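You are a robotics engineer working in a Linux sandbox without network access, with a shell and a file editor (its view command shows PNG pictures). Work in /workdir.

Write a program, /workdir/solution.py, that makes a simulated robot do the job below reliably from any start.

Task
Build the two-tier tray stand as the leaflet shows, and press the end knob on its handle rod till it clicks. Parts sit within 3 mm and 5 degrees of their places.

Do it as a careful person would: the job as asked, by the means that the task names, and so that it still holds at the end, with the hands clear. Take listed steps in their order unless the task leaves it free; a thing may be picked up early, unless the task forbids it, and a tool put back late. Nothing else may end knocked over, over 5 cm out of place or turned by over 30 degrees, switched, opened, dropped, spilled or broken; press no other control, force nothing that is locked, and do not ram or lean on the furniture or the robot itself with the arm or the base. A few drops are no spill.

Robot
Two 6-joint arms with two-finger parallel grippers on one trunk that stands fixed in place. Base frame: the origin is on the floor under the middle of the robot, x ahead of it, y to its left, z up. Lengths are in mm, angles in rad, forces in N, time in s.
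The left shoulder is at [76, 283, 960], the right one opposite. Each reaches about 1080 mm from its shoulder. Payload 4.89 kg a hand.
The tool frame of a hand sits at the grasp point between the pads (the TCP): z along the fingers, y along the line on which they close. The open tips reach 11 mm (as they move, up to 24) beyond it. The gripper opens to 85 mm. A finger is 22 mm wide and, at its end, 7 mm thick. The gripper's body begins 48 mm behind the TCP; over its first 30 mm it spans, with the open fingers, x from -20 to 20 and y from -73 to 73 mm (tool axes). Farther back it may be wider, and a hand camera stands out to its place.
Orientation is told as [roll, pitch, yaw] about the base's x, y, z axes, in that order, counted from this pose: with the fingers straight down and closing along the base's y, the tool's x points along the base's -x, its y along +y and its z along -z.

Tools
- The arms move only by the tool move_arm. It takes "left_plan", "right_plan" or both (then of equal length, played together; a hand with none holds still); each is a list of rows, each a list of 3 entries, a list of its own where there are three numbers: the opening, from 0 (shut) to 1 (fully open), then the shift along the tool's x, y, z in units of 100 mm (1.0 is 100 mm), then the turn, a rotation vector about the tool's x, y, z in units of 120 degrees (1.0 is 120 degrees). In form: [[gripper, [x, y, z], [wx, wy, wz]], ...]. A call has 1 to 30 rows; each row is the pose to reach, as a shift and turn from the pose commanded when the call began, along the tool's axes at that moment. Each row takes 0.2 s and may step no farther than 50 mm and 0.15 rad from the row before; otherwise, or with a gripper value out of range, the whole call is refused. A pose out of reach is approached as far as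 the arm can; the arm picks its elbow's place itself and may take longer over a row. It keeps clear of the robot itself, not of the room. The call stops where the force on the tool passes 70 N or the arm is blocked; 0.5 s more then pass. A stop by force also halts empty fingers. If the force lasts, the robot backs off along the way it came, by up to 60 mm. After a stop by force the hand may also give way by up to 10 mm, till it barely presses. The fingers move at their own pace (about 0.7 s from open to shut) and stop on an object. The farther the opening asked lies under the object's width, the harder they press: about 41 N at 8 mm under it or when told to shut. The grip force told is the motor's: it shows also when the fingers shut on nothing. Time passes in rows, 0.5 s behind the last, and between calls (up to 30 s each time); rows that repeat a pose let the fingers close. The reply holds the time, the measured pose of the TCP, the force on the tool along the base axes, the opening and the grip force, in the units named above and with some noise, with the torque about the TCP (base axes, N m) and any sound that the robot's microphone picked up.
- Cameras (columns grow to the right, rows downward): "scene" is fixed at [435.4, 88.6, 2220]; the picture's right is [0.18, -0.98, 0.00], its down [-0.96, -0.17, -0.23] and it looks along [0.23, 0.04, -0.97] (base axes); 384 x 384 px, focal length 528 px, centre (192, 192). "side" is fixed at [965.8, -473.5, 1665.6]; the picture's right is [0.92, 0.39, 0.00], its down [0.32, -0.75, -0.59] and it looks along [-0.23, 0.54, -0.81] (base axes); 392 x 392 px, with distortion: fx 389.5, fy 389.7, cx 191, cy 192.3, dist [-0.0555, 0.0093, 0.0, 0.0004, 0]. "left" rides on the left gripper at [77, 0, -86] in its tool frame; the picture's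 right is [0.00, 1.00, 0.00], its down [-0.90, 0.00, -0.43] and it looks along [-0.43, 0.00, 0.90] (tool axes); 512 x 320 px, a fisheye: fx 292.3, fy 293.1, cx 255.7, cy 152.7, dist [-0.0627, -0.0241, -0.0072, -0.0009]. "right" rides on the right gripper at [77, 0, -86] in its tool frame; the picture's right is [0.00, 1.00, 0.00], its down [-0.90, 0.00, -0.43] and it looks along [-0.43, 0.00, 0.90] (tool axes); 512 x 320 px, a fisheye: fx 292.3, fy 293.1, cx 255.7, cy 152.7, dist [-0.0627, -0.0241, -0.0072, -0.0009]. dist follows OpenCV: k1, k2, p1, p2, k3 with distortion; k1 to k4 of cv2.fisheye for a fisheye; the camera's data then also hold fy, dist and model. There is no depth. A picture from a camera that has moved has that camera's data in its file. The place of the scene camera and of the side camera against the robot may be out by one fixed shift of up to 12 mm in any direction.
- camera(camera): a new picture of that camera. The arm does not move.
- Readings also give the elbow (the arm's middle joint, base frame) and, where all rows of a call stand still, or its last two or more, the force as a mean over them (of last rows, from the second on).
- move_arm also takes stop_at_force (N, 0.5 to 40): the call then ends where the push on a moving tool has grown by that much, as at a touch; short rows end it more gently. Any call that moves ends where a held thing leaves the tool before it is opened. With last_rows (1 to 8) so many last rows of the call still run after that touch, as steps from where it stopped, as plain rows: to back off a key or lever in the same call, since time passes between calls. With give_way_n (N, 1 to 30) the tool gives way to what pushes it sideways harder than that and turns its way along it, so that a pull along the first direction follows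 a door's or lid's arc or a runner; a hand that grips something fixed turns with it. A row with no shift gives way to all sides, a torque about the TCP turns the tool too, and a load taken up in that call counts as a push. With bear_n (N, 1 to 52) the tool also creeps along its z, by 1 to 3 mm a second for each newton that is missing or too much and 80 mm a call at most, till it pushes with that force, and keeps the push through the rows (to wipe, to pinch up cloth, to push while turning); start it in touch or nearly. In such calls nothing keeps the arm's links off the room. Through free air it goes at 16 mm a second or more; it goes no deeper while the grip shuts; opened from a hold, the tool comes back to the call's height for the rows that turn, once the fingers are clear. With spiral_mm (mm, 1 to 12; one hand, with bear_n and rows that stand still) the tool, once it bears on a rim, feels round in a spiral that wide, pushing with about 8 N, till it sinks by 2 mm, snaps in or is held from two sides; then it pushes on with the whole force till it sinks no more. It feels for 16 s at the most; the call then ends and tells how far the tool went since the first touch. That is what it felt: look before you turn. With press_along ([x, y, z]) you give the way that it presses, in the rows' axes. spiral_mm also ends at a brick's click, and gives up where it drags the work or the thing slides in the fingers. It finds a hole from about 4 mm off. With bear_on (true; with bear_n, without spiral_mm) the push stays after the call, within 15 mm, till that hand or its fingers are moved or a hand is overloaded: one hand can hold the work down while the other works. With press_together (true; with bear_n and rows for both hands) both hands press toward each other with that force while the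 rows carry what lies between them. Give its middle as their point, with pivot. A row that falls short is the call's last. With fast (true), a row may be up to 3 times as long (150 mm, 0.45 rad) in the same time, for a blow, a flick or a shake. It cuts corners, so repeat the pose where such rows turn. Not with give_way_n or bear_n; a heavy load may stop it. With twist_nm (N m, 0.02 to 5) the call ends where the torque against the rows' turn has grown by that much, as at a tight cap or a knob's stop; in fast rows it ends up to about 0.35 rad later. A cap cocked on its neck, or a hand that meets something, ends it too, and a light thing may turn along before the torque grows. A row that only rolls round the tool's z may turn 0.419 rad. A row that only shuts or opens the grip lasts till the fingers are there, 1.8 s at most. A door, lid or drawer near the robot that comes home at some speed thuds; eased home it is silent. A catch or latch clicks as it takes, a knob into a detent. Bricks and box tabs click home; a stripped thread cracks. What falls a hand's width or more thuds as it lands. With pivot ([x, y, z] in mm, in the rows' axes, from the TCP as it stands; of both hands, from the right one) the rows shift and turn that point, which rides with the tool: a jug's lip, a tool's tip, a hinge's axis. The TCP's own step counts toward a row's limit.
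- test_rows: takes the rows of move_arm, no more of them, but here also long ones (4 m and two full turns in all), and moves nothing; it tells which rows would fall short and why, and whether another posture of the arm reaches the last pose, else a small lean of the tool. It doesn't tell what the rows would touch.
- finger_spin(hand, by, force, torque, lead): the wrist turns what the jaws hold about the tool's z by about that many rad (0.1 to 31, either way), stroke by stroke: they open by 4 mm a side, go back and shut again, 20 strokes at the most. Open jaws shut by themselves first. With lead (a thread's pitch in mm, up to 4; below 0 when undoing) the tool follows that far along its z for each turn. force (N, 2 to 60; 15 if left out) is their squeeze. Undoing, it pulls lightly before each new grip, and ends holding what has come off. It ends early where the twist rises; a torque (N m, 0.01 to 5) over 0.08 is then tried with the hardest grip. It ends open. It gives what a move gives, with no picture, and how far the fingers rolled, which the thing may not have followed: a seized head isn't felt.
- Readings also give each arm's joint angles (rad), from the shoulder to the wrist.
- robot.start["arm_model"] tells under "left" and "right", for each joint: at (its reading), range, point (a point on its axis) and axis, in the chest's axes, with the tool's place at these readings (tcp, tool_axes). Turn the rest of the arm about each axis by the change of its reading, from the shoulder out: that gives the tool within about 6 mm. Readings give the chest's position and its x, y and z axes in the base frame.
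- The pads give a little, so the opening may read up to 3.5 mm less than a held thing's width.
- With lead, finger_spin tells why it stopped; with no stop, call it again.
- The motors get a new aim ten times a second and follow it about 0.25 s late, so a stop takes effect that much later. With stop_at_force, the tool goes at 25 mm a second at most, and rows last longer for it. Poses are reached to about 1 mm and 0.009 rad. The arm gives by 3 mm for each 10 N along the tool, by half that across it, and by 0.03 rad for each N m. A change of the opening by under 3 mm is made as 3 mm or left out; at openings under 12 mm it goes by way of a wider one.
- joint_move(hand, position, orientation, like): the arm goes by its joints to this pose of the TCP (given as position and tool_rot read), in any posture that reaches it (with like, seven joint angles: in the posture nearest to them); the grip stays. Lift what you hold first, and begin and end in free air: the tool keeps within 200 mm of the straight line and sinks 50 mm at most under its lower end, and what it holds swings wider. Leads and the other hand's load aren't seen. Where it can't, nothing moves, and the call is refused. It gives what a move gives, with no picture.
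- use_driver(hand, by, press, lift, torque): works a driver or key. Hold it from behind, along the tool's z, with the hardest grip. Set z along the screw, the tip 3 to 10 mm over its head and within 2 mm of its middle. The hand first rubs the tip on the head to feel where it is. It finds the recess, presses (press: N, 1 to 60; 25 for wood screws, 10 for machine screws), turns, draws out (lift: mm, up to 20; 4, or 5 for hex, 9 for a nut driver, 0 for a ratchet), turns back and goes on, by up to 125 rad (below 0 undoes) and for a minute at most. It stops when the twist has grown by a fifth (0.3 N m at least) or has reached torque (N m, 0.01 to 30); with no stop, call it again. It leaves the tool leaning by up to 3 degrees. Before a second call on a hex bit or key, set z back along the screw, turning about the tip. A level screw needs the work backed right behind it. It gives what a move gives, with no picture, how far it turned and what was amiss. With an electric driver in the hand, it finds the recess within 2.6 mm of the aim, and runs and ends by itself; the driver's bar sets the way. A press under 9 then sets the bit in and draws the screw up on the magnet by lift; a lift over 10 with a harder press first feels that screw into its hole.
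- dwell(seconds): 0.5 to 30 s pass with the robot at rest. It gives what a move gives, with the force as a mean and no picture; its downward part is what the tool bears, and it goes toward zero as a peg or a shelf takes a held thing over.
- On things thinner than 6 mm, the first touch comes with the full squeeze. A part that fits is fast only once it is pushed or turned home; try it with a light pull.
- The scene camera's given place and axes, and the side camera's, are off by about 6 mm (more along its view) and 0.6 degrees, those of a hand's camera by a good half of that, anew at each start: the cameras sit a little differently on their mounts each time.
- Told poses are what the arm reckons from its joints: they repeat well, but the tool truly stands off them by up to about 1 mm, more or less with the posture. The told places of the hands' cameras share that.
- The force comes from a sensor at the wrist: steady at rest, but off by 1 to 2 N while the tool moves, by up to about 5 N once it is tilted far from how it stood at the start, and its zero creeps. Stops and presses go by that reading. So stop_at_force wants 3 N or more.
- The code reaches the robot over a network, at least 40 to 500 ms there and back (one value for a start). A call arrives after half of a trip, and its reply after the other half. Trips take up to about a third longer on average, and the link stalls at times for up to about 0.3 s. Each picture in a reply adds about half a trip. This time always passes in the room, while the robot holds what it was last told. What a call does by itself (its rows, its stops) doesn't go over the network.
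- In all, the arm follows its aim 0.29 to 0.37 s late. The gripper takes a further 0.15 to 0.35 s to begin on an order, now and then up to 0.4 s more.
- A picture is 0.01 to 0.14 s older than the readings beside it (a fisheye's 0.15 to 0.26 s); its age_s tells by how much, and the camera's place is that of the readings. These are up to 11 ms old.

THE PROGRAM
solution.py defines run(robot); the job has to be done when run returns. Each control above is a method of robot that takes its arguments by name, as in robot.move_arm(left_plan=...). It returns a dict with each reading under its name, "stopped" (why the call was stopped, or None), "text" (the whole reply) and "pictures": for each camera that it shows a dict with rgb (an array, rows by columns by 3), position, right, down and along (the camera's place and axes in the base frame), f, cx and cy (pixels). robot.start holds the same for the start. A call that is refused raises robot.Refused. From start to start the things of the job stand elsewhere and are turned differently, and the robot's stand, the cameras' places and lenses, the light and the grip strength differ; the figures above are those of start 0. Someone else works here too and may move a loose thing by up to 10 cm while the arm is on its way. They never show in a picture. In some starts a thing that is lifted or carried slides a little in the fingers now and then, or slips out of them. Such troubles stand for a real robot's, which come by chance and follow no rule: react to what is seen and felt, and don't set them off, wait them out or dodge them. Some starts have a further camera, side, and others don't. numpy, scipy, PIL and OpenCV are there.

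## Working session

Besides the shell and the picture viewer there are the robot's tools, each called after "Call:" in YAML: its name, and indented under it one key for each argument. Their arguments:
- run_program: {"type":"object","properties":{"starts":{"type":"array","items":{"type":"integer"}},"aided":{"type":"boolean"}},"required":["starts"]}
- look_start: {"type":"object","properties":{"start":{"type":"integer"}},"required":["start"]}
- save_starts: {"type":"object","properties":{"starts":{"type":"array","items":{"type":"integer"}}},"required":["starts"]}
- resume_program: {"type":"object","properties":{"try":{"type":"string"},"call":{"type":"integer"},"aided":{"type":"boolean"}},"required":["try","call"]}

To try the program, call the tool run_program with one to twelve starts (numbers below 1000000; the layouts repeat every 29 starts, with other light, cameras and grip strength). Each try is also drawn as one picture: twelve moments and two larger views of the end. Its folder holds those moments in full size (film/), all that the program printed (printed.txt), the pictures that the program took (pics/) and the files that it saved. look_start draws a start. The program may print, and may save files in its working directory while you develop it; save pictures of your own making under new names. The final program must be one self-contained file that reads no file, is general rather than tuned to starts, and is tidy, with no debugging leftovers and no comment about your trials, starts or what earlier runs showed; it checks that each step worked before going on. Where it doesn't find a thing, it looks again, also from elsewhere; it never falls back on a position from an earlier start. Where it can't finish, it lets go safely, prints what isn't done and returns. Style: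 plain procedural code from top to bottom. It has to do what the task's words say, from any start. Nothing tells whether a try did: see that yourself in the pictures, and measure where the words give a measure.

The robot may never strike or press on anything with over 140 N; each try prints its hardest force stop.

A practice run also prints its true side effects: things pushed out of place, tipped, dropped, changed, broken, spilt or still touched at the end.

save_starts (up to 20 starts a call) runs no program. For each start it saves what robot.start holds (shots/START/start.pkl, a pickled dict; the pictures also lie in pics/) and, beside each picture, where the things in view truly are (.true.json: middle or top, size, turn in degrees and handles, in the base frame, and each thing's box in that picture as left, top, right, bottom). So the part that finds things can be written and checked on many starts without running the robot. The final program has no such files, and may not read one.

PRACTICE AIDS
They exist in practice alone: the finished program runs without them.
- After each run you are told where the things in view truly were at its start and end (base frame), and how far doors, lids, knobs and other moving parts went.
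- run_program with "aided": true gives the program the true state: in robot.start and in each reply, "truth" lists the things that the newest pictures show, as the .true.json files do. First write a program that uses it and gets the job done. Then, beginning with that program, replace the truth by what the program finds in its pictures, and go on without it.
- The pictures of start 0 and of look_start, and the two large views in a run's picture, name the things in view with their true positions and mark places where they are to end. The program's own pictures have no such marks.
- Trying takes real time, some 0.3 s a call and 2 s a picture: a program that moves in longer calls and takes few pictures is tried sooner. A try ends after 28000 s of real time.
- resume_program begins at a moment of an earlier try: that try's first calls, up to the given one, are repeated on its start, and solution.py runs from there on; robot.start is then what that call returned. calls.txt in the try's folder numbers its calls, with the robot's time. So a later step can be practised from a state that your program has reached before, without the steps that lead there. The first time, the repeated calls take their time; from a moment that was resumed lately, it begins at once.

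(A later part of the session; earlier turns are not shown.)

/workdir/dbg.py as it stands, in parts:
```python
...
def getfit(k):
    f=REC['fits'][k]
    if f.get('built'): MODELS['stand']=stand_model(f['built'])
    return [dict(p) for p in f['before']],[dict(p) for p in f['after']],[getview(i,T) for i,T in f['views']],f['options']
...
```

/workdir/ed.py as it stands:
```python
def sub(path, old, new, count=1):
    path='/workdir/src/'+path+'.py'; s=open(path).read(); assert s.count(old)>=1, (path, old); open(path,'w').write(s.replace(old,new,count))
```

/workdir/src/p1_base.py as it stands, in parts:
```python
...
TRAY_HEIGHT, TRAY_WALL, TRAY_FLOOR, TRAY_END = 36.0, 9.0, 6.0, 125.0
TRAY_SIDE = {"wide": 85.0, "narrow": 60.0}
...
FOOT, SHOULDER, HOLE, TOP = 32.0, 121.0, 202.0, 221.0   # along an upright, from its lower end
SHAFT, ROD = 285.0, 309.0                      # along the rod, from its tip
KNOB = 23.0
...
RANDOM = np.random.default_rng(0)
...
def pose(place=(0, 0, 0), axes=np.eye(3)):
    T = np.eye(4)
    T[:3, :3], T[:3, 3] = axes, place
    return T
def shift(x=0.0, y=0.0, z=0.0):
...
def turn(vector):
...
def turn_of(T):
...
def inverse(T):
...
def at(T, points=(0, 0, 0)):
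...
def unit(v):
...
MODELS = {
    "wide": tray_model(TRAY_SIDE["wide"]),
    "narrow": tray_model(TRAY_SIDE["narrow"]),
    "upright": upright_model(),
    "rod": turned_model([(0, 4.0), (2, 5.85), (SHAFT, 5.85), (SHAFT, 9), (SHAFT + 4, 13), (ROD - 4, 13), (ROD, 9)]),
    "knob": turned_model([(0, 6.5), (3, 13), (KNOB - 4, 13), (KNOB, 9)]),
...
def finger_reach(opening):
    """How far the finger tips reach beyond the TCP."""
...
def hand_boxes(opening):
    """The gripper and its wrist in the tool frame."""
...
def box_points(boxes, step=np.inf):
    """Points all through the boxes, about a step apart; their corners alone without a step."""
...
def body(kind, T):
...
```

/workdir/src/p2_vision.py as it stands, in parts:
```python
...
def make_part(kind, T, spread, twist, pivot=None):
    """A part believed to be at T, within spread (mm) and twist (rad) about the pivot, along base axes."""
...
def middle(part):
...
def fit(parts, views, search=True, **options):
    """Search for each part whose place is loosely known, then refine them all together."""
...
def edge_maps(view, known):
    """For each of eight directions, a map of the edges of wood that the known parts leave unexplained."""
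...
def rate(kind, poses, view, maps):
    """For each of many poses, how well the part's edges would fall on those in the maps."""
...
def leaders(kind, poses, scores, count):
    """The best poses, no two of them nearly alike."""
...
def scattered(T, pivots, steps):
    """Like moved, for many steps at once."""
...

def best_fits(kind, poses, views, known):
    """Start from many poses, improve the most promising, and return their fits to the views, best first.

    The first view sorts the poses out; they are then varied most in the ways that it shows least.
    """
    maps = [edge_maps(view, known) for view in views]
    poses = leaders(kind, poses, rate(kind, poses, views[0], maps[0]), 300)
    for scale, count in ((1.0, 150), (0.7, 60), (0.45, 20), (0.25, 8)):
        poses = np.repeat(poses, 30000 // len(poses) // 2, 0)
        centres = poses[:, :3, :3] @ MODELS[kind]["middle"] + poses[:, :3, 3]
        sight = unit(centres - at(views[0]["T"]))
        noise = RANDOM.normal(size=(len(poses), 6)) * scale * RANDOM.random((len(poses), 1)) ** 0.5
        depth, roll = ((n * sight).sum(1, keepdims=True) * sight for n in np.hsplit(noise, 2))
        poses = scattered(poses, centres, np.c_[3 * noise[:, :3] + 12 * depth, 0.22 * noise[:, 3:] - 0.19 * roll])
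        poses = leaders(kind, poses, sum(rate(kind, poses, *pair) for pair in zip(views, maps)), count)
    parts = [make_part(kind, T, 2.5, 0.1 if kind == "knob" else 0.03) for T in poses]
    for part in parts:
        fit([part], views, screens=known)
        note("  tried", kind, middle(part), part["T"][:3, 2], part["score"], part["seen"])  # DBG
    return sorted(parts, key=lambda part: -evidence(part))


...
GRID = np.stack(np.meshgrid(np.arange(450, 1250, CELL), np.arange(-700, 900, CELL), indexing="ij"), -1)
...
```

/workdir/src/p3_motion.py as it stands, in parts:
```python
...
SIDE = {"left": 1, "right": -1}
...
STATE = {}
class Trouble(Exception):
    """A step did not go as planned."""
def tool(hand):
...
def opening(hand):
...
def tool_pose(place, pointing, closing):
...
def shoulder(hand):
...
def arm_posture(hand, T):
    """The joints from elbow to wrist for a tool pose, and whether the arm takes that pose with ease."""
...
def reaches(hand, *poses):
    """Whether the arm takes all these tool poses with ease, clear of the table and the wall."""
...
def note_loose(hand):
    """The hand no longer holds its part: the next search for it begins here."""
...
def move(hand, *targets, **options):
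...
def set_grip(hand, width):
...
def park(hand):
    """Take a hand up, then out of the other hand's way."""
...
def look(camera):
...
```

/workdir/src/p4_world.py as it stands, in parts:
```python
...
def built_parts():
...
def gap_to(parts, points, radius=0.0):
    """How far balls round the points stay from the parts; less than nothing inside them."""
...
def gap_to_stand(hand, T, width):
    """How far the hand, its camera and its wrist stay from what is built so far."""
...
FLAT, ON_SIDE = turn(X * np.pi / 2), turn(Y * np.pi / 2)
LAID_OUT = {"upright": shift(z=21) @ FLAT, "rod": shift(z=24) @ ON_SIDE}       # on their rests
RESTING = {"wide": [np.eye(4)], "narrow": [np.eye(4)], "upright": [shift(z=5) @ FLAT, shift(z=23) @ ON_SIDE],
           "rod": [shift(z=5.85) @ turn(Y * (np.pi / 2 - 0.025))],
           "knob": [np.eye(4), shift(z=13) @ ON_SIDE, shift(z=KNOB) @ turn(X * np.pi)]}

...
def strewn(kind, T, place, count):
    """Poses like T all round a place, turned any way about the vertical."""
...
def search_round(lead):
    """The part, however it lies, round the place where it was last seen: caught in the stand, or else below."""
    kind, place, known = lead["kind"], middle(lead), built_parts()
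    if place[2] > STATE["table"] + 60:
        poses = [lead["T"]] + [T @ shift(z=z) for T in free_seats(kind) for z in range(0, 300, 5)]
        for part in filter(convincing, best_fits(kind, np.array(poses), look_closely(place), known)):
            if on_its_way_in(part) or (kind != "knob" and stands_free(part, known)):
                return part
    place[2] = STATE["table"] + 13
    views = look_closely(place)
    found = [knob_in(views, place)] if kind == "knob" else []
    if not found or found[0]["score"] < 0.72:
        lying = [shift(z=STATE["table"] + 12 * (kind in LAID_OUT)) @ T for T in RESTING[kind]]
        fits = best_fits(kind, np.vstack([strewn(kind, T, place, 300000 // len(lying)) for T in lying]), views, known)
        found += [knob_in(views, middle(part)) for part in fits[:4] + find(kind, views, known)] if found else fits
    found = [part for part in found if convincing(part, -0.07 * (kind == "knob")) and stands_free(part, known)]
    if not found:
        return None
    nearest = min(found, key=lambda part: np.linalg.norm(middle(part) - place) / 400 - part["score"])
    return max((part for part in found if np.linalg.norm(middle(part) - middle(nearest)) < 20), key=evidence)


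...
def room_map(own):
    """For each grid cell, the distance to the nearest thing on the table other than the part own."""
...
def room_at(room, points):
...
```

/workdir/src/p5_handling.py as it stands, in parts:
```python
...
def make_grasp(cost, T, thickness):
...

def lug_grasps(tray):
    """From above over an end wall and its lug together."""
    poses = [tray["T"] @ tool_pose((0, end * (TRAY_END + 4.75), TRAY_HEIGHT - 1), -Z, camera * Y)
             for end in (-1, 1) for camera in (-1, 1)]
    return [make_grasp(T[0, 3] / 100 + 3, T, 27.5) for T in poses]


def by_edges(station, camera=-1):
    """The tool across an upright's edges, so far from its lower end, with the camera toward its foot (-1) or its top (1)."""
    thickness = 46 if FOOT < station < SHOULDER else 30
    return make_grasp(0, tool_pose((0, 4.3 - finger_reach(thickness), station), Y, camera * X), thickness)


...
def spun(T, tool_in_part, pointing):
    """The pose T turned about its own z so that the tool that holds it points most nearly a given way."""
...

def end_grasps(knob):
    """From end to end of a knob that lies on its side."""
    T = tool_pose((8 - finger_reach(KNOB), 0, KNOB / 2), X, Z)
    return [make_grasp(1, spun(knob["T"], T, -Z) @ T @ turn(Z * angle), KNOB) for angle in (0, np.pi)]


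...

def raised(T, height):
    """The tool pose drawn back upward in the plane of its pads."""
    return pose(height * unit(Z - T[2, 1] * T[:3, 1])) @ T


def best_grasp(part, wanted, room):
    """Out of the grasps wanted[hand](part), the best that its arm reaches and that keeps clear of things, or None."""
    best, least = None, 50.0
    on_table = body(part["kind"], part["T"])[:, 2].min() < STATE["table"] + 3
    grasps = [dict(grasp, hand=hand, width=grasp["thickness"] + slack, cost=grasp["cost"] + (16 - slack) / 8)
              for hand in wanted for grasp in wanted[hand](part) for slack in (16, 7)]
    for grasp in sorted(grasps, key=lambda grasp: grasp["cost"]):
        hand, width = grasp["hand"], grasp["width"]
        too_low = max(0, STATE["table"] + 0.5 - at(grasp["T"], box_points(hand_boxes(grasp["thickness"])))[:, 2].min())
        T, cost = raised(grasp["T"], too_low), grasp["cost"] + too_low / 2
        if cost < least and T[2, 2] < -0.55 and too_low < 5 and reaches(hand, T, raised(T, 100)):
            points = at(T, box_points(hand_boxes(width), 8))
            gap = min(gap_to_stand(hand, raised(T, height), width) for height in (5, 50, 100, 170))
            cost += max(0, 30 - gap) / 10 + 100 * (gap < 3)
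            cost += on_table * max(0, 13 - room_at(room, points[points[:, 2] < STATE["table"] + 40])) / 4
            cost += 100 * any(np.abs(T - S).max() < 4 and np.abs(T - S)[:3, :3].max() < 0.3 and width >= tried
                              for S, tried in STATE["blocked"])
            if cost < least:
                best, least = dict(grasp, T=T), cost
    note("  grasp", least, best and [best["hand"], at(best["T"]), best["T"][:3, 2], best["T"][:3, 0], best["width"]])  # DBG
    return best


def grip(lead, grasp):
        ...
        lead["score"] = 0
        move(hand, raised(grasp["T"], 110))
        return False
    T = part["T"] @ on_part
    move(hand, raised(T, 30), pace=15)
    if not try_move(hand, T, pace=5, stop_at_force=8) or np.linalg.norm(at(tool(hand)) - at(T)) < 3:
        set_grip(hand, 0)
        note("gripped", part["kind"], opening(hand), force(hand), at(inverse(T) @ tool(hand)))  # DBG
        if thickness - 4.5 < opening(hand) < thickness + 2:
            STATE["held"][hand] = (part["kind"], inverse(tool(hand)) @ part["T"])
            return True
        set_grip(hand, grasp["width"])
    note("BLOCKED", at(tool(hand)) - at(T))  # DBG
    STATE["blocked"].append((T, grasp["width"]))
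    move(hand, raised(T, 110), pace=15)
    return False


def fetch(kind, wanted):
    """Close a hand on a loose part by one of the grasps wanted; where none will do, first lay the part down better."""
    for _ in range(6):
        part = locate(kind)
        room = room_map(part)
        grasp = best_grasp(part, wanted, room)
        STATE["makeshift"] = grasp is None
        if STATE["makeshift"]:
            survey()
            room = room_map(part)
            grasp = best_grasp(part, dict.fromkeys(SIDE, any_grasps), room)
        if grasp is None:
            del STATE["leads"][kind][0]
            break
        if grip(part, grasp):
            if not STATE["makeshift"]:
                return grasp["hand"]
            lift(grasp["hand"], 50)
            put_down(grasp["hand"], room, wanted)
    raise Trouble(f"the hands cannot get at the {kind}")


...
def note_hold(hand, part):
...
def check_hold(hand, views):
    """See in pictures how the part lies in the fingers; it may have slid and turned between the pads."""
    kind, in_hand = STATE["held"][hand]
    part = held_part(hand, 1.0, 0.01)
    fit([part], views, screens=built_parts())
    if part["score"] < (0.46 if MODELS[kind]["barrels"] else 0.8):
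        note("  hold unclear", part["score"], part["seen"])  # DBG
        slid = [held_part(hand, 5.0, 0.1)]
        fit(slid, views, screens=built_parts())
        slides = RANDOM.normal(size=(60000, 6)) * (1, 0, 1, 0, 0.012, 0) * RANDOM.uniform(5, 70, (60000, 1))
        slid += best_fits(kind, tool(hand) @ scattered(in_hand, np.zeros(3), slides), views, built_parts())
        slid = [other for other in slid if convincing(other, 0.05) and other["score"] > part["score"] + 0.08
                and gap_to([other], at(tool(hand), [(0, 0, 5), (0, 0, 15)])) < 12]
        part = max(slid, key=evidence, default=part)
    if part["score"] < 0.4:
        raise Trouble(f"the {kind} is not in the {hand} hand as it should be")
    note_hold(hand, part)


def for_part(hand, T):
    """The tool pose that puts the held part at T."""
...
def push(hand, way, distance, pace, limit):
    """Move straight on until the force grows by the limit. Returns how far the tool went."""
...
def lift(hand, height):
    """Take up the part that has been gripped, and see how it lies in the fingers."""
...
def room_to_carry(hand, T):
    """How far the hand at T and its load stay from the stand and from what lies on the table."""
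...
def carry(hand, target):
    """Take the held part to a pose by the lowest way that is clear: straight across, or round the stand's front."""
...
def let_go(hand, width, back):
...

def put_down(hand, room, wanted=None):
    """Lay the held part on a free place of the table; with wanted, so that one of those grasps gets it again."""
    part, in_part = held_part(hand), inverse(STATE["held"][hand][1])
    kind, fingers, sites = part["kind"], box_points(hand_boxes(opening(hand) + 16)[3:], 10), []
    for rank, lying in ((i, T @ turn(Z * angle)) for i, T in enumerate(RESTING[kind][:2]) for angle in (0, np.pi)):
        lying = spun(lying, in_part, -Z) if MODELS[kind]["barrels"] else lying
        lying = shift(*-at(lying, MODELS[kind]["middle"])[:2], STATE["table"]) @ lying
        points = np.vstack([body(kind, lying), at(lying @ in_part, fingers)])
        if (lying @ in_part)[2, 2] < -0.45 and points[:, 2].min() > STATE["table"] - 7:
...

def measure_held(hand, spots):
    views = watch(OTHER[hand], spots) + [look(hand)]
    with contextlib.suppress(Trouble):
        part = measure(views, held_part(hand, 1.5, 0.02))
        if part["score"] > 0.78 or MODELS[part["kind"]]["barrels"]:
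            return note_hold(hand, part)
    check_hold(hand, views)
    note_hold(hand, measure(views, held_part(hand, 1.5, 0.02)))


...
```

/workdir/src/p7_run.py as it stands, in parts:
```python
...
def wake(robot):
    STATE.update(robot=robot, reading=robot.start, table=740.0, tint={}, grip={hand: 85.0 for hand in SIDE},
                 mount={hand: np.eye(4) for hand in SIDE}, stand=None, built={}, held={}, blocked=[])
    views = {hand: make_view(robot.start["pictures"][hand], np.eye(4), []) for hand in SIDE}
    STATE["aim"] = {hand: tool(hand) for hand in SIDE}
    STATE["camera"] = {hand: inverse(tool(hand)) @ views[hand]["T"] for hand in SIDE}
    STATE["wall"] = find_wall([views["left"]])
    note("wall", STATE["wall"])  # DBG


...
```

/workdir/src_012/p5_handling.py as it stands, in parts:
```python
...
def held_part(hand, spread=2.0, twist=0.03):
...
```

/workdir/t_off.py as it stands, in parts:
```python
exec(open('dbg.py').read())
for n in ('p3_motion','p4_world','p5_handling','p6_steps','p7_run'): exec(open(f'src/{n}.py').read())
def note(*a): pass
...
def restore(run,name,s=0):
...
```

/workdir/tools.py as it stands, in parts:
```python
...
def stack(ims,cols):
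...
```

```bash
cd /workdir && cat dbg.py; ls runs/016_start5/pics | head -80 | tr '\n' ' '
```

```text
import pickle, json, time, sys, glob
from tools import stack, load
exec(open('src/p1_base.py').read()+open('src/p2_vision.py').read())
np.set_printoptions(suppress=True,precision=3,linewidth=160)
def overlay(view, parts, k=2, crop=None):
    im=cv2.resize(view['rgb'][:,:,::-1].astype(np.uint8),None,fx=k,fy=k,interpolation=cv2.INTER_CUBIC)
    for e in match_edges(view,parts,1.5):
        for p,n,o,s,t in zip(e['pixels'],e['normal'],e['offset'],e['strength'],e['trust']):
            c=(0,160,0) if abs(o)<0.5 and s>0.3 else (255,120,0) if abs(o)<1.1 and s>0.3 else (0,0,255) if s>0.3 else (255,0,255)
            q=np.round(((p+0.5)*k-0.5)*16).astype(int)
            cv2.circle(im,tuple(q),16 if t>0.1 else 6,c,-1,shift=4)
    return im
def loadrec(run):
    global REC
    REC=pickle.load(open(glob.glob(f'runs/{run}*/rec.pkl')[0],'rb')); return REC
def getview(i,T=None):
    r=REC['views'][i]; v=make_view(r['picture'],np.eye(4),r['hands'],r['tint']); v['T']=r['T'] if T is None else T; return v
def getfit(k):
    f=REC['fits'][k]
    if f.get('built'): MODELS['stand']=stand_model(f['built'])
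    return [dict(p) for p in f['before']],[dict(p) for p in f['after']],[getview(i,T) for i,T in f['views']],f['options']
def showfits(ks,name='v/a.png',cols=2,scale=0.75):
    ims=[]
    for k in ks:
        b,a,vs,o=getfit(k)
        for v in vs:
            w=dict(v); sc=o.get('screens',[])
            tight=[dict(p,guess=p['T'],sigma=np.r_[[1e-3]*3,[1e-6]*3]) for p in a]
            w['T']=v['T']@refine(tight,[v],slack=(1e-3,1e-6),mount_slack=(0.7,0.003),screens=sc)
            im=overlay(w,a); cv2.putText(im,f'f{k}',(5,25),0,0.8,(0,0,255),2); ims.append(im)
    cv2.imwrite(name,cv2.resize(stack(ims,cols),None,fx=scale,fy=scale,interpolation=cv2.INTER_AREA))
def corrected(v,parts,screens=()):
    w=dict(v); tight=[dict(p,guess=p['T'],sigma=np.r_[[1e-3]*3,[1e-6]*3]) for p in parts]
    w['T']=v['T']@refine(tight,[v],slack=(1e-3,1e-6),mount_slack=(0.7,0.003),screens=screens); return w
def crop(v,parts,c,half=32,k=6):
    im=cv2.resize(v['rgb'][:,:,::-1].astype(np.uint8),None,fx=k,fy=k,interpolation=cv2.INTER_CUBIC)
    ov=overlay(v,parts,k)
    p=project(v,c); x,y=np.clip((p*k).astype(int),0,None); h=half*k
    f=lambda a: cv2.copyMakeBorder(a,h,h,h,h,cv2.BORDER_CONSTANT)[y:y+2*h,x:x+2*h]
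    return [f(im),f(ov)]
000_left.json 000_left.png 000_right.json 000_right.png 000_scene.json 000_scene.png 000_side.json 000_side.png 005_left.json 005_left.png 007_left.json 007_left.png 010_left.json 010_left.png 013_left.json 013_left.png 015_left.json 015_left.png 018_left.json 018_left.png 020_left.json 020_left.png 024_right.json 024_right.png 027_right.json 027_right.png 029_right.json 029_right.png 033_right.json 033_right.png 036_right.json 036_right.png 038_right.json 038_right.png 041_right.json 041_right.png 046_right.json 046_right.png 048_right.json 048_right.png 055_right.json 055_right.png 059_right.json 059_right.png 063_left.json 063_left.png 064_right.json 064_right.png 080_right.json 080_right.png 081_left.json 081_left.png 090_right.json 090_right.png 093_right.json 093_right.png 095_right.json 095_right.png 099_right.json 099_right.png 101_right.json 101_right.png 103_right.json 103_right.png 108_left.json 108_left.png 119_left.json 119_left.png 121_left.json 121_left.png 123_left.json 123_left.png 126_left.json 126_left.png 128_left.json 128_left.png 140_left.json 140_left.png 147_left.json 147_left.png 
```

```bash
cd /workdir && rm -f v/a.png && python3 -c "
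import cv2
from tools import stack
p='runs/016_start5/pics/'
cv2.imwrite('v/a.png',stack([cv2.imread(p+n) for n in ['080_right.png','081_left.png','090_right.png','093_right.png']],2))"
```

```text
(no output)
```

View /workdir/v/a.png

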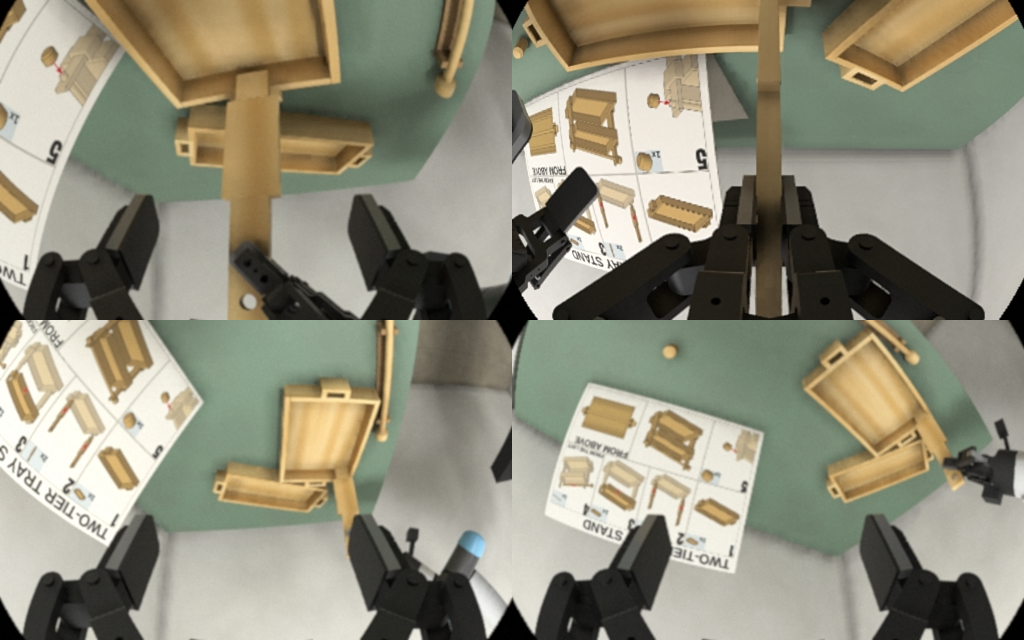

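```bash
cd /workdir && python3 - <<'E'
import glob,re
for d in sorted(glob.glob('runs/*_start*')):
    try: L=open(d+'/log.txt').read().split('\n')
    except: continue
    last=-99; stage=''
    for i,l in enumerate(L):
        m=re.match(r'(\d+)/',l)
        if not m: continue
        c=int(m.group(1))
        if 'TEST DROP' in l: last=c
        if '=== stage' in l and 'trouble' not in l: stage=l.split('stage')[1].split(' t ')[0]
        if 'TROUBLE' in l and 'slipped' in l and c-last>6:
            nxt=next((x for x in L[i:] if ' located ' in x or 'seated' in x),'')
            prev=next((x for x in L[i::-1] if 'gripped' in x),'')
            print(d[5:],c,'grip@',prev.split('/')[0],stage,'|',l.split('TROUBLE')[1][:60],'|',nxt.split(' ',1)[-1][:90])
E
ls -d runs/*_start* | wc -l
```

```text
012_start1 253 grip@ 240  press knob |  knob the part slipped out of the right hand | 
012_start11 141 grip@ 140  fetch narrow |  narrow the part slipped out of the left hand | seated narrow [0.11, 0.23, 1.6] [-0.0018, -0.0159, -0.0025]
012_start14 137 grip@ 136  fetch narrow |  narrow the part slipped out of the left hand | seated narrow [0.66, -0.05, 1.04] [-0.0006, -0.0122, -0.0008]
014_start25 61 grip@ 58  fetch left upright |  left upright the part slipped out of the right hand  | located upright [813.36, 326.64, 779.84] [-0.09, 1.0, -0.01] [-1.0, -0.09, 0.0] 0.84
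015_start3 79 grip@ 78  fetch left upright |  left upright the part slipped out of the left hand  | located upright [794.21, 83.22, 749.22] [0.09, 1.0, -0.01] [1.0, -0.09, 0.01] 0.86
016_start18 174 grip@ 171  fetch narrow |  narrow the part slipped out of the left hand  | located narrow [824.85, 422.66, 756.94] [0.0, 0.0, 1.0] [0.83, 0.56, -0.0] 0.99
016_start24 155 grip@ 152  fetch narrow |  narrow the part slipped out of the left hand  | located narrow [839.87, 451.26, 756.59] [0.0, -0.0, 1.0] [-0.99, 0.15, 0.0] 0.97
016_start24 340 grip@ 334  fetch knob |  knob the part slipped out of the right hand  | located knob [970.25, 75.13, 750.47] [-0.25, -0.97, -0.01] [0.0, 0.01, -1.0] 0.77
56
```

```bash
cd /workdir && python3 - <<'E'
import glob,re,numpy as np
for d in sorted(glob.glob('runs/01[1-6]*_start*')):
    try: L=open(d+'/log.txt').read().split('\n')
    except: continue
    for l in L:
        m=re.search(r'in hand (\w+) (\w+) change (\[.*?\]) (\[.*?\]) ([\d.]+)',l)
        if m:
            t=np.array(eval(m.group(3))); r=np.array(eval(m.group(4)))
            if np.linalg.norm(t)>4 or np.linalg.norm(r)>(0.12 if m.group(2)=='knob' else 0.06): print(d[5:],l[:130])
E
```

```text
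011_start1 149/f62   in hand left narrow change [1.15, -0.74, -6.74] [-0.0095, 0.0025, 0.0048] 0.81 601.85
011_start6 162/f67   in hand left narrow change [0.08, -0.22, 5.8] [-0.0023, 0.0008, -0.0014] 0.89 766.94
011_start6 194/f80   in hand left rod change [1.75, 0.25, -4.39] [-0.0002, -0.007, -0.0091] 0.88 403.62
012_start1 103/f42   in hand right upright change [-0.74, 0.21, 1.32] [0.0058, 0.0738, -0.0033] 0.81 131.78
012_start1 187/f72   in hand left rod change [1.52, -0.11, -4.55] [0.0005, -0.0041, -0.0073] 0.86 414.42
012_start7 189/f73   in hand left rod change [1.75, 0.49, -5.89] [-0.0008, 0.0039, -0.0034] 0.89 400.48
012_start8 60/f27   in hand right upright change [-1.83, 0.51, 1.48] [0.0099, 0.0699, 0.0039] 0.82 112.65
012_start8 179/f71   in hand left rod change [-0.2, 1.62, -4.62] [-0.0038, -0.0175, -0.0014] 0.87 399.47
012_start8 187/f73   in hand left rod change [4.53, -1.13, -5.01] [0.0008, 0.0123, -0.0041] 0.90 405.64
012_start9 199/f72   in hand left rod change [1.76, 0.88, -4.36] [-0.0015, -0.0089, -0.0025] 0.87 405.37
013_start12 160/f70   in hand left narrow change [-0.02, 0.52, -5.3] [0.0554, -0.0001, -0.0019] 0.88 137.28
014_start1 62/f43   in hand right upright change [1.11, -0.57, 2.48] [-0.0032, 0.0916, 0.0006] 0.80 133.90
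014_start1 106/f57   in hand right upright change [-1.97, -0.27, 3.66] [-0.0, 0.19, 0.0] 0.90 143.93
014_start19 185/f76   in hand left rod change [-4.93, -0.51, 3.94] [0.0026, 0.0919, -0.0123] 0.72 50.18
014_start19 193/f81   in hand left rod change [0.81, 0.51, -8.93] [-0.0, -0.13, 0.01] 0.61 390.38
014_start25 98/f64   in hand left upright change [-1.82, 0.01, 0.21] [-0.0058, 0.0937, 0.0029] 0.64 94.37
014_start28 44/f38   in hand right upright change [-1.42, -0.72, 1.09] [0.0044, 0.0605, 0.0018] 0.78 126.59
014_start28 47/f40   in hand right upright change [-0.72, 0.15, 0.81] [-0.0068, 0.0783, 0.0028] 0.84 137.80
015_start18 74/f45   in hand right upright change [-1.96, 1.66, 3.24] [-0.0, 0.14, 0.0] 0.87 143.33
015_start24 76/f45   in hand left upright change [9.2, 0.23, 9.15] [-0.007, -0.0004, -0.0046] 0.67 219.24
015_start24 81/f48   in hand left upright change [8.57, 0.05, 7.68] [0.0004, -0.0018, 0.0018] 0.72 240.67
015_start24 85/f50   in hand left upright change [3.75, -0.05, 3.62] [-0.0003, -0.0005, -0.0003] 0.74 245.59
015_start24 125/f64   in hand right upright change [-0.94, -0.64, 2.32] [-0.005, 0.0782, 0.0062] 0.82 119.40
015_start25 230/f91   in hand left rod change [-1.0, -0.38, -0.35] [0.0022, 0.0829, -0.003] 0.82 56.16
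015_start5 92/f50   in hand left upright change [39.72, 0.17, 40.67] [0.0081, 0.0362, 0.0021] 0.84 271.50
016_start18 127/f84   in hand right upright change [-2.07, 1.81, 1.36] [0.0078, 0.0842, 0.0093] 0.85 136.81
016_start18 216/f128   in hand left narrow change [0.24, -0.28, 4.04] [-0.0333, -0.0001, -0.0016] 0.92 657.55
016_start24 74/f72   in hand left upright change [7.17, 0.55, 8.54] [0.0047, -0.0014, 0.0002] 0.67 257.17
016_start24 87/f101   in hand left upright change [11.4, -0.31, 11.56] [0.0098, -0.0024, 0.0095] 0.86 220.67
016_start24 190/f168   in hand left narrow change [0.04, 0.29, 7.02] [0.0031, 0.0021, 0.0007] 0.90 146.40
016_start3 83/f75   in hand right upright change [0.72, -0.06, 2.25] [-0.0003, 0.0642, -0.0052] 0.82 124.55
016_start3 168/f131   in hand left narrow change [0.01, 0.93, -1.44] [-0.0661, -0.0046, -0.0024] 0.87 148.63
016_start5 86/f85   in hand left upright change [-7.68, 0.92, 7.3] [-0.0153, 0.0962, -0.0163] 0.87 80.00
```

```bash
cd /workdir && cp -r src src_016 && cat > t1.py <<'E'
exec(open('/workdir/t_off.py').read())
R=restore('016_start5','trouble left upright 0',5)
b,a,vs,o=getfit(56)
Tt=vs[-1]['hands'][0][0]
in_hand=inverse(Tt)@b[0]['T']
known=o['screens']
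t=time.time()
slides = RANDOM.normal(size=(60000, 6)) * (1, 0, 1, 0, 0.008, 0) * RANDOM.uniform(5, 70, (60000, 1))
poses=Tt @ scattered(in_hand, np.zeros(3), slides)
maps=[edge_maps(v,known) for v in vs]
sc=[rate('upright',poses,v,m) for v,m in zip(vs,maps)]
for name,s in (('0',sc[0]),('1',sc[1]),('sum',sc[0]+sc[1])):
    print(name)
    for T in leaders('upright',poses,s,8):
        p=make_part('upright',T,2.5,0.03); fit([p],vs,screens=known)
        print(at(inverse(b[0]['T'])@T),turn_of(inverse(b[0]['T'])@T),'->',at(inverse(b[0]['T'])@p['T']),round(p['score'],2),int(p['seen']))
print(time.time()-t)
cv2.imwrite('v/a.png',stack([cv2.cvtColor((np.clip(m.max(0)*2,0,1)*255).astype(np.uint8),cv2.COLOR_GRAY2BGR) for m in maps],2))
E
rm -f v/a.png; python3 t1.py
```

```text
0
[  2.487  -0.034 -69.549] [-0.   -0.01  0.  ] -> [  0.25   -0.406 -69.013] 0.72 231
[ -0.343  -0.027 -58.041] [ 0.     0.026 -0.   ] -> [  0.33   -0.521 -58.54 ] 0.85 231
[ -2.64   -0.042 -92.357] [ 0.     0.029 -0.   ] -> [ -0.34   -0.15  -92.314] 0.63 237
[ 32.844  -0.045 -69.756] [ 0.     0.418 -0.   ] -> [ 34.218   1.491 -68.692] 0.24 261
[ 60.979  -0.038 -30.974] [ 0.     0.353 -0.   ] -> [ 55.457   2.432 -32.961] 0.21 293
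[ 36.757  -0.034 -41.874] [ 0.     0.442 -0.   ] -> [ 40.042   1.779 -42.168] 0.23 333
[-52.079  -0.017 -78.09 ] [-0.    -0.196  0.   ] -> [-48.268   0.921 -76.248] 0.23 142
[75.648 -0.021 16.16 ] [ 0.     0.466 -0.   ] -> [74.545  2.712 12.336] 0.16 197
1
[-180.977    0.119  106.678] [ 0.     1.3   -0.001] -> [-180.969    0.117  106.651] 0.0 47
[ 46.515  -0.039 -44.587] [-0.    -0.224  0.   ] -> [ 46.24    2.414 -43.528] 0.29 285
[-61.458   0.086 132.985] [ 0.001  1.55  -0.001] -> [-61.922   0.461 132.772] 0.16 94
[ 27.835  -0.033 -48.479] [-0.    -0.138  0.   ] -> [  1.289  -0.16  -53.795] 0.79 232
[ 24.685  -0.033 -49.532] [-0.    -0.115  0.   ] -> [  1.465   0.028 -50.322] 0.73 231
[ 35.039  -0.036 -48.248] [-0.    -0.249  0.   ] -> [ 33.705   1.493 -42.873] 0.36 267
[-17.425   0.064 121.744] [ 0.001  1.669 -0.001] -> [-13.977  -1.285 124.859] 0.08 45
[-24.496   0.07  130.276] [ 0.001  1.525 -0.001] -> [-24.614   0.055 129.652] 0.15 27
sum
[  2.352  -0.028 -57.032] [-0.    -0.022  0.   ] -> [  0.186  -0.524 -58.419] 0.85 229
[-180.977    0.119  106.678] [ 0.     1.3   -0.001] -> [-180.969    0.117  106.651] 0.0 47
[  2.487  -0.034 -69.549] [-0.   -0.01  0.  ] -> [  0.25   -0.406 -69.013] 0.72 231
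[ 46.647  -0.035 -37.062] [-0.    -0.366  0.   ] -> [ 45.839   2.036 -36.882] 0.37 286
[ 42.442  -0.039 -47.83 ] [-0.    -0.271  0.   ] -> [ 45.406   2.168 -42.629] 0.29 284
[133.485  -0.053  -3.482] [-0.    -0.867  0.   ] -> [126.225  -5.068 -10.844] 0.23 264
[ 52.443  -0.036 -33.899] [-0.    -0.348  0.   ] -> [ 45.264   2.694 -36.874] 0.37 284
[ 49.747  -0.034 -32.447] [-0.   -0.38  0.  ] -> [ 45.339   1.757 -35.765] 0.35 284
3.942854642868042
```

```bash
cd /workdir && cat > e1.py <<'E'
from ed import sub
sub('p2_vision','''def best_fits(kind, poses, views, known):
    """Start from many poses, improve the most promising, and return their fits to the views, best first.

    The first view sorts the poses out; they are then varied most in the ways that it shows least.
    """
    maps = [edge_maps(view, known) for view in views]
    poses = leaders(kind, poses, rate(kind, poses, views[0], maps[0]), 300)
    for scale, count in ((1.0, 150), (0.7, 60), (0.45, 20), (0.25, 8)):
        poses = np.repeat(poses, 30000 // len(poses) // 2, 0)
''','''def best_fits(kind, poses, views, known, rounds=((300, 1.0), (150, 0.7), (60, 0.45), (20, 0.25))):
    """Start from many poses, improve the most promising, and return their fits to the views, best first.

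    Each round keeps so many poses and varies them by a scale, most in the ways that the first view shows least.
    """
    pairs = [(view, edge_maps(view, known)) for view in views]
    for i, (count, scale) in enumerate(rounds):
        poses = leaders(kind, poses, sum(rate(kind, poses, *pair) for pair in (pairs if i else pairs[:1])), count)
        poses = np.repeat(poses, 15000 // len(poses), 0)
''')
sub('p2_vision','''        poses = leaders(kind, poses, sum(rate(kind, poses, *pair) for pair in zip(views, maps)), count)
''','''    poses = leaders(kind, poses, sum(rate(kind, poses, *pair) for pair in pairs), 8)
''')
sub('p5_handling','''(1, 0, 1, 0, 0.012, 0) * RANDOM.uniform(5, 70, (60000, 1))
        slid += best_fits(kind, tool(hand) @ scattered(in_hand, np.zeros(3), slides), views, built_parts())''','''(1, 0, 1, 0, 0.009, 0) * RANDOM.uniform(5, 70, (60000, 1))
        slid += best_fits(kind, tool(hand) @ scattered(in_hand, np.zeros(3), slides), views, built_parts(), rounds=())''')
s=open('src/p5_handling.py').read()
a=s.index('def lug_grasps'); b=s.index('def by_edges')
s=s[:a]+s[b:]
a=s.index('def end_grasps'); b=s.index('def raised')
s=s[:a]+'''def pinches(part):
    """Where the fingers can close on a part: place, way of closing, thickness, depth of the tips below it, cost."""
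    kind, up = part["kind"], part["T"][2, :3]
    if kind == "knob":
        ways = [turn(Z * angle)[:3, 0] @ part["T"][:3, :3] for angle in np.arange(12) * np.pi / 12]
        return [(KNOB / 2 * Z, way, 26, 10.5, 3 * abs(way[2])) for way in ways]
    if kind == "rod":
        spots = ((SHAFT + 12, 26, 11, 0), (200, 11.7, 5.2, 0.2), (120, 11.7, 5.2, 1), (40, 11.7, 5.2, 3))
        return [(z * Z, unit(np.cross(Z, up)), *rest) for z, *rest in spots]
    if kind == "upright":
        return [(z * Z, way, thickness, 4.3, abs(z - 100) / 60) for z in (105, 80, 50, 140, 170, 205, 15)
                for way, thickness in ((X, 46 if FOOT < z < SHOULDER else 30), (Y, 10))]
    wall, found = TRAY_SIDE[kind] - TRAY_WALL / 2, []
    for s in (-1, 1):
        found += [((s * wall, y, 22), X, TRAY_WALL, 11, abs(y) / 20) for y in (0, -45, 45, -90, 90)]
        found += [((0, s * (TRAY_END + 4.75), 22), Y, 27.5, 11, 3), ((0, s * (TRAY_END + 12), 18), X, 50, 12, 9)]
    return found


def rests(kind, tool_in_part):
    """The poses in which a hand that holds the part so can lay it down, each with its rank."""
    poses = [(rank, T @ turn(Z * angle)) for rank, T in enumerate(RESTING[kind][:2]) for angle in (0, np.pi)]
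    if MODELS[kind]["barrels"]:
        poses = [(rank, spun(T, tool_in_part, -Z)) for rank, T in poses[::2]]
    return [(rank, T) for rank, T in poses if (T @ tool_in_part)[2, 2] < -0.45]


def any_grasps(part):
    """Grasps that serve to lay the part down elsewhere: from above, or leant over in the plane of the pads."""
    grasps = []
    for place, way, thickness, depth, cost in pinches(part):
        closing = part["T"][:3, :3] @ way
        for camera in (-1, 1) if abs(closing[2]) < 0.6 else ():
            for lean in (0.0, 0.3, -0.3, 0.6, -0.6, 0.9, -0.9):
                beyond = (depth - 11 * abs(np.sin(lean))) / np.cos(lean)
                T = tool_pose(at(part["T"], place), closing[2] * closing - Z, camera * closing) @ turn(Y * lean)
                T = T @ shift(z=beyond - finger_reach(thickness))
                for rank, _ in rests(part["kind"], inverse(part["T"]) @ T)[:1]:
                    grasps.append(make_grasp(cost + 4 * abs(lean) + 4 * rank, T, thickness))
    return grasps


'''+s[b:]
open('src/p5_handling.py','w').write(s)
sub('p5_handling','''            points = at(T, box_points(hand_boxes(width), 8))
            gap = min(gap_to_stand(hand, raised(T, height), width) for height in (5, 50, 100, 170))
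            cost += max(0, 30 - gap) / 10 + 100 * (gap < 3)
''','''            points = at(T, box_points(hand_boxes(width), 7))
            gap = min(gap_to_stand(hand, raised(T, height), width) for height in (5, 50, 100, 170))
            cost += max(0, 30 - gap) / 10 + 100 * (gap < 3 or (part["kind"] != "knob" and gap_to([part], points) < 0))
''')
sub('p5_handling','''        if thickness - 4.5 < opening(hand) < thickness + 2:
            STATE["held"]''','''        if -4.5 < opening(hand) - thickness < 2 or (part["kind"] == "knob" and 19 < opening(hand) < 32):
            STATE["held"]''')
sub('p5_handling','''    STATE["blocked"].append((T, grasp["width"]))
''','''    STATE["blocked"].append((T, grasp["width"]))
    lead["score"] = 0
''')
sub('p5_handling','''            lift(grasp["hand"], 50)
            put_down''','''            lift(grasp["hand"], 50)
            if kind == "narrow" and part["T"][2, 2] < -0.5:
                turn_over(grasp["hand"], room)
            put_down''')
sub('p5_handling','''    if part["score"] < 0.4:
        raise Trouble(f"the {kind} is not in the {hand} hand as it should be")
    note_hold(hand, part)
''','''    if part["score"] > 0.4:
        note_hold(hand, part)
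    elif not STATE["makeshift"]:
        raise Trouble(f"the {kind} is not in the {hand} hand as it should be")
''')
s=open('src/p5_handling.py').read()
a=s.index('def put_down'); b=s.index('def measure_held')
s=s[:a]+'''def set_down(hand, room, wanted=None):
    """Set the held part on a free place of the table; with wanted, so that one of those grasps gets it again."""
    part, in_part = held_part(hand), inverse(STATE["held"][hand][1])
    kind, fingers, sites = part["kind"], box_points(hand_boxes(opening(hand) + 16)[3:], 10), []
    for rank, lying in rests(kind, in_part):
        lying = shift(*-at(lying, MODELS[kind]["middle"])[:2], STATE["table"]) @ lying
        points = np.vstack([body(kind, lying), at(lying @ in_part, fingers)])
        if points[:, 2].min() > STATE["table"] - 7:
            low = points[points[:, 2] < STATE["table"] + 40]
            for spin in (turn(Z * angle) for angle in np.arange(12) * np.pi / 6):
                for place in GRID[::8, ::8].reshape(-1, 2):
                    near = not wanted or min(np.linalg.norm(place - shoulder(other)[:2]) for other in wanted) < 880
                    gap = near * room_at(room, place[None]) and room_at(room, at(spin, low)[:, :2] + place)
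                    if gap > 8:
                        T = shift(*place) @ spin @ lying
                        cost = np.linalg.norm(place - middle(part)[:2]) / 100 + max(0, 40 - gap) / 8 + 2 * rank
                        sites.append((cost + np.linalg.norm(turn_of(T @ inverse(part["T"]))) / 2, T))
    for _, T in sorted(sites, key=lambda site: site[0]):
        if reaches(hand, T @ in_part, shift(z=100) @ T @ in_part) and room_to_carry(hand, shift(z=60) @ T @ in_part) > 16:
            if gap_to(built_parts(), body(kind, T)) > 10 and (not wanted or best_grasp(make_part(kind, T, 1, 1), wanted, room)):
                break
    else:
        raise Trouble(f"there is no free place for the {kind}")
    note("put down", kind, at(T, MODELS[kind]["middle"]), T[:3, 2])  # DBG
    carry(hand, shift(z=60) @ T)
    with contextlib.suppress(Trouble):
        check_hold(hand, [look(hand)])
    move(hand, for_part(hand, shift(z=25) @ T), pace=15)
    push(hand, -Z, 26, 2, 4)


def put_down(hand, room, wanted=None):
    set_down(hand, room, wanted)
    let_go(hand, min(85, opening(hand) + 16), 60)
    park(hand)


def turn_over(hand, room):
    """Stand a tray that is held upside down by a lug on its end, and take the lug again from the open side."""
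    set_down(hand, room)
    tray, T = held_part(hand), STATE["aim"][hand]
    lug = at(tray["T"], MODELS["narrow"]["middle"] + (TRAY_END + 9) * tray["T"][2, 1] * Y)
    note_loose(hand)
    set_grip(hand, 66)
    move(hand, tool_pose(lug, -Z - 0.8 * tray["T"][:3, 2], T[:3, 1]) @ shift(z=6 - finger_reach(50)), pace=15)
    set_grip(hand, 0)
    if opening(hand) < 45:
        raise Trouble("the tray was lost as it stood on its end")
    STATE["held"][hand] = ("narrow", inverse(tool(hand)) @ tray["T"])
    lift(hand, 50)


'''+s[b:]
open('src/p5_handling.py','w').write(s)
sub('p4_world','''RESTING = {"wide": [np.eye(4)], "narrow": [np.eye(4)], "upright": [shift(z=5) @ FLAT, shift(z=23) @ ON_SIDE],
           "rod": [shift(z=5.85) @ turn(Y * (np.pi / 2 - 0.025))],
''','''RESTING = {"wide": [np.eye(4)], "narrow": [np.eye(4), shift(z=143.5) @ FLAT],
           "upright": [shift(z=5) @ FLAT, shift(z=23) @ ON_SIDE], "rod": [shift(z=5.85) @ turn(Y * (np.pi / 2 - 0.025))],
''')
sub('p4_world','''for T in RESTING[kind]]
        fits = best_fits(kind, np.vstack([strewn(kind, T, place, 300000 // len(lying)) for T in lying]), views, known)
''','''for T in RESTING[kind][:1 if kind == "narrow" else 3]]
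        fits = best_fits(kind, np.vstack([strewn(kind, T, place, 300000 // len(lying)) for T in lying]), views, known)
        if kind == "narrow":
            upside_down = np.array([part["T"] @ shift(z=TRAY_HEIGHT) @ turn(Y * np.pi) for part in fits])
            fits += best_fits(kind, upside_down, views, known, rounds=())
''')
sub('p7_run','stand=None, built={}, held={}, blocked=[])','stand=None, built={}, held={}, blocked=[], makeshift=False)')
E
python3 e1.py && cat > t1.py <<'E'
exec(open('/workdir/t_off.py').read())
def note(*a): print(*[np.round(x,2) if isinstance(x,np.ndarray) else x for x in a])
for run,st,s,kind in (('016_start24','trouble knob 1',24,'knob'),('016_start5','trouble right upright 0',5,'upright'),('016_start19','trouble narrow 1',19,'narrow')):
    R=restore(run,st,s)
    import re
    l=[x for x in open(f'runs/{run}/log.txt') if ' located '+kind in x][-3]
    m=re.findall(r'\[.*?\]',l); c,z,x=(np.array(eval(q)) for q in m); z=unit(z); x=unit(x-z*(x@z))
    T=pose(c,np.column_stack([x,np.cross(z,x),z]))@pose(-MODELS[kind]['middle'])
    if kind=='narrow': T=T@shift(z=36)@turn(Y*np.pi)
    p=make_part(kind,T,1,1); print(l.strip())
    t=time.time(); room=room_map(p); g=best_grasp(p,dict.fromkeys(SIDE,any_grasps),room); print(time.time()-t)
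E
python3 t1.py
```

```text
wall 751.0
443/f811 located knob [970.23, 74.26, 751.74] [-0.12, -0.99, -0.0] [0.0, 0.0, -1.0] 0.78
  grasp 50.0 None
2.6166608333587646
wall 802.0
382/f224 located upright [941.05, 217.23, 762.38] [-0.48, -0.88, 0.0] [0.01, -0.01, -1.0] 0.93
  grasp 10.547911038361038 ['left', array([912.324, 165.123, 782.078]), array([ 0.012, -0.006, -1.   ]), array([-0.479, -0.878,  0.   ]), 26]
2.124439001083374
wall 805.0
458/f202 located narrow [908.03, 316.87, 757.23] [-0.0, -0.0, 1.0] [-0.7, -0.71, -0.0] 0.77
  grasp 15.4 ['left', array([805.099, 418.351, 768.258]), array([ 0.402, -0.396, -0.825]), array([ 0.588, -0.579,  0.565]), 66]
9.821410417556763
```

```bash
cd /workdir && cat > t1.py <<'E'
exec(open('/workdir/t_off.py').read())
R=restore('016_start24','trouble knob 1',24)
c,z,x=np.array([970.23, 74.26, 751.74]),unit([-0.12, -0.99, -0.0]),np.array([0,0,-1.])
T=pose(c,np.column_stack([x,np.cross(z,x),z]))@pose(-MODELS['knob']['middle'])
p=make_part('knob',T,1,1); room=room_map(p)
out=[]
for hand in SIDE:
  for g in any_grasps(p):
    T=g['T']
    if arm_posture(hand,T)[1]:
        gap=[gap_to_stand(hand, raised(T, h), 33) for h in (5,50,100,170)]
        out.append((min(gap),hand,T[:3,2].round(2),T[:3,0].round(2),reaches(hand,T),reaches(hand,raised(T,100)),np.round(gap),round(g['cost'],1)))
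for o in sorted(out,key=lambda o:-o[0])[:25]: print(o[1:])
E
python3 t1.py; rm -f v/a.png; cp runs/016_start24/film.png v/a.png
```

```text
('right', array([ 0.39,  0.68, -0.62]), array([0.31, 0.54, 0.78]), True, True, array([-12.,  -9.,  -6.,  32.]), np.float64(4.8))
('left', array([ 0.2 , -0.76, -0.62]), array([ 0.16, -0.6 ,  0.78]), True, True, array([ -4., -15.,  -8.,  42.]), np.float64(8.7))
('left', array([ 0.2 , -0.76, -0.62]), array([-0.16,  0.6 , -0.78]), True, True, array([-13., -15.,  -8.,  20.]), np.float64(8.7))
('right', array([ 0.39,  0.68, -0.62]), array([-0.31, -0.54, -0.78]), True, True, array([-24.,  -9.,  -6.,  12.]), np.float64(4.8))
('left', array([ 0.39, -0.68, -0.62]), array([ 0.31, -0.54,  0.78]), True, True, array([-25., -34., -24.,  29.]), np.float64(9.4))
('left', array([ 0.39, -0.68, -0.62]), array([-0.31,  0.54, -0.78]), True, True, array([-32., -34., -24.,  -2.]), np.float64(9.4))
('left', array([ 0.56, -0.  , -0.83]), array([-0.83,  0.  , -0.56]), True, True, array([-41., -12.,  -8.,  -8.]), np.float64(9.4))
('left', array([ 0.55, -0.15, -0.83]), array([-0.8 ,  0.21, -0.56]), True, True, array([-41., -12.,  -8.,  -7.]), np.float64(9.4))
('left', array([ 0.26, -0.15, -0.96]), array([ 0.83, -0.48,  0.3 ]), True, False, array([-42.,   3.,  26.,  65.]), np.float64(8.0))
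('left', array([ 0.26, -0.15, -0.96]), array([-0.83,  0.48, -0.3 ]), True, False, array([-42., -35.,  -6.,  34.]), np.float64(8.0))
('left', array([ 0.29, -0.08, -0.96]), array([-0.92,  0.25, -0.3 ]), True, False, array([-43., -27.,  -6.,  28.]), np.float64(8.2))
('left', array([ 0.55,  0.15, -0.83]), array([0.8 , 0.21, 0.56]), True, True, array([-44., -19.,   3.,  54.]), np.float64(9.2))
('left', array([ 0.55,  0.15, -0.83]), array([-0.8 , -0.21, -0.56]), True, True, array([-44., -19., -14.,  -2.]), np.float64(9.2))
('left', array([ 0.78, -0.  , -0.62]), array([-0.62,  0.  , -0.78]), True, True, array([-44., -21., -25., -16.]), np.float64(10.6))
('left', array([ 0.76, -0.2 , -0.62]), array([-0.6 ,  0.16, -0.78]), True, True, array([-46., -19., -25., -15.]), np.float64(10.6))
('left', array([ 0.49, -0.28, -0.83]), array([ 0.71, -0.41,  0.56]), True, True, array([-48., -10.,   3.,  53.]), np.float64(9.2))
('left', array([ 0.49, -0.28, -0.83]), array([-0.71,  0.41, -0.56]), True, True, array([-48., -12., -18.,   1.]), np.float64(9.2))
('left', array([ 0.49,  0.28, -0.83]), array([0.71, 0.41, 0.56]), True, True, array([-49., -21.,   3.,  51.]), np.float64(8.8))
('left', array([ 0.49,  0.28, -0.83]), array([-0.71, -0.41, -0.56]), True, True, array([-49., -21., -29.,  11.]), np.float64(8.8))
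('right', array([ 0.55,  0.55, -0.62]), array([0.44, 0.44, 0.78]), True, True, array([-43., -49., -26.,  14.]), np.float64(5.5))
('right', array([ 0.55,  0.55, -0.62]), array([-0.44, -0.44, -0.78]), True, True, array([-43., -49., -26.,  -3.]), np.float64(5.5))
('left', array([ 0.55, -0.55, -0.62]), array([ 0.44, -0.44,  0.78]), True, True, array([-50., -49., -20.,  27.]), np.float64(10.0))
('left', array([ 0.55, -0.55, -0.62]), array([-0.44,  0.44, -0.78]), True, True, array([-50., -49., -25.,  -5.]), np.float64(10.0))
('left', array([ 0.76,  0.2 , -0.62]), array([0.6 , 0.16, 0.78]), True, True, array([-51., -37.,  -8.,  22.]), np.float64(10.4))
('left', array([ 0.76,  0.2 , -0.62]), array([-0.6 , -0.16, -0.78]), True, True, array([-51., -37., -25., -10.]), np.float64(10.4))
```

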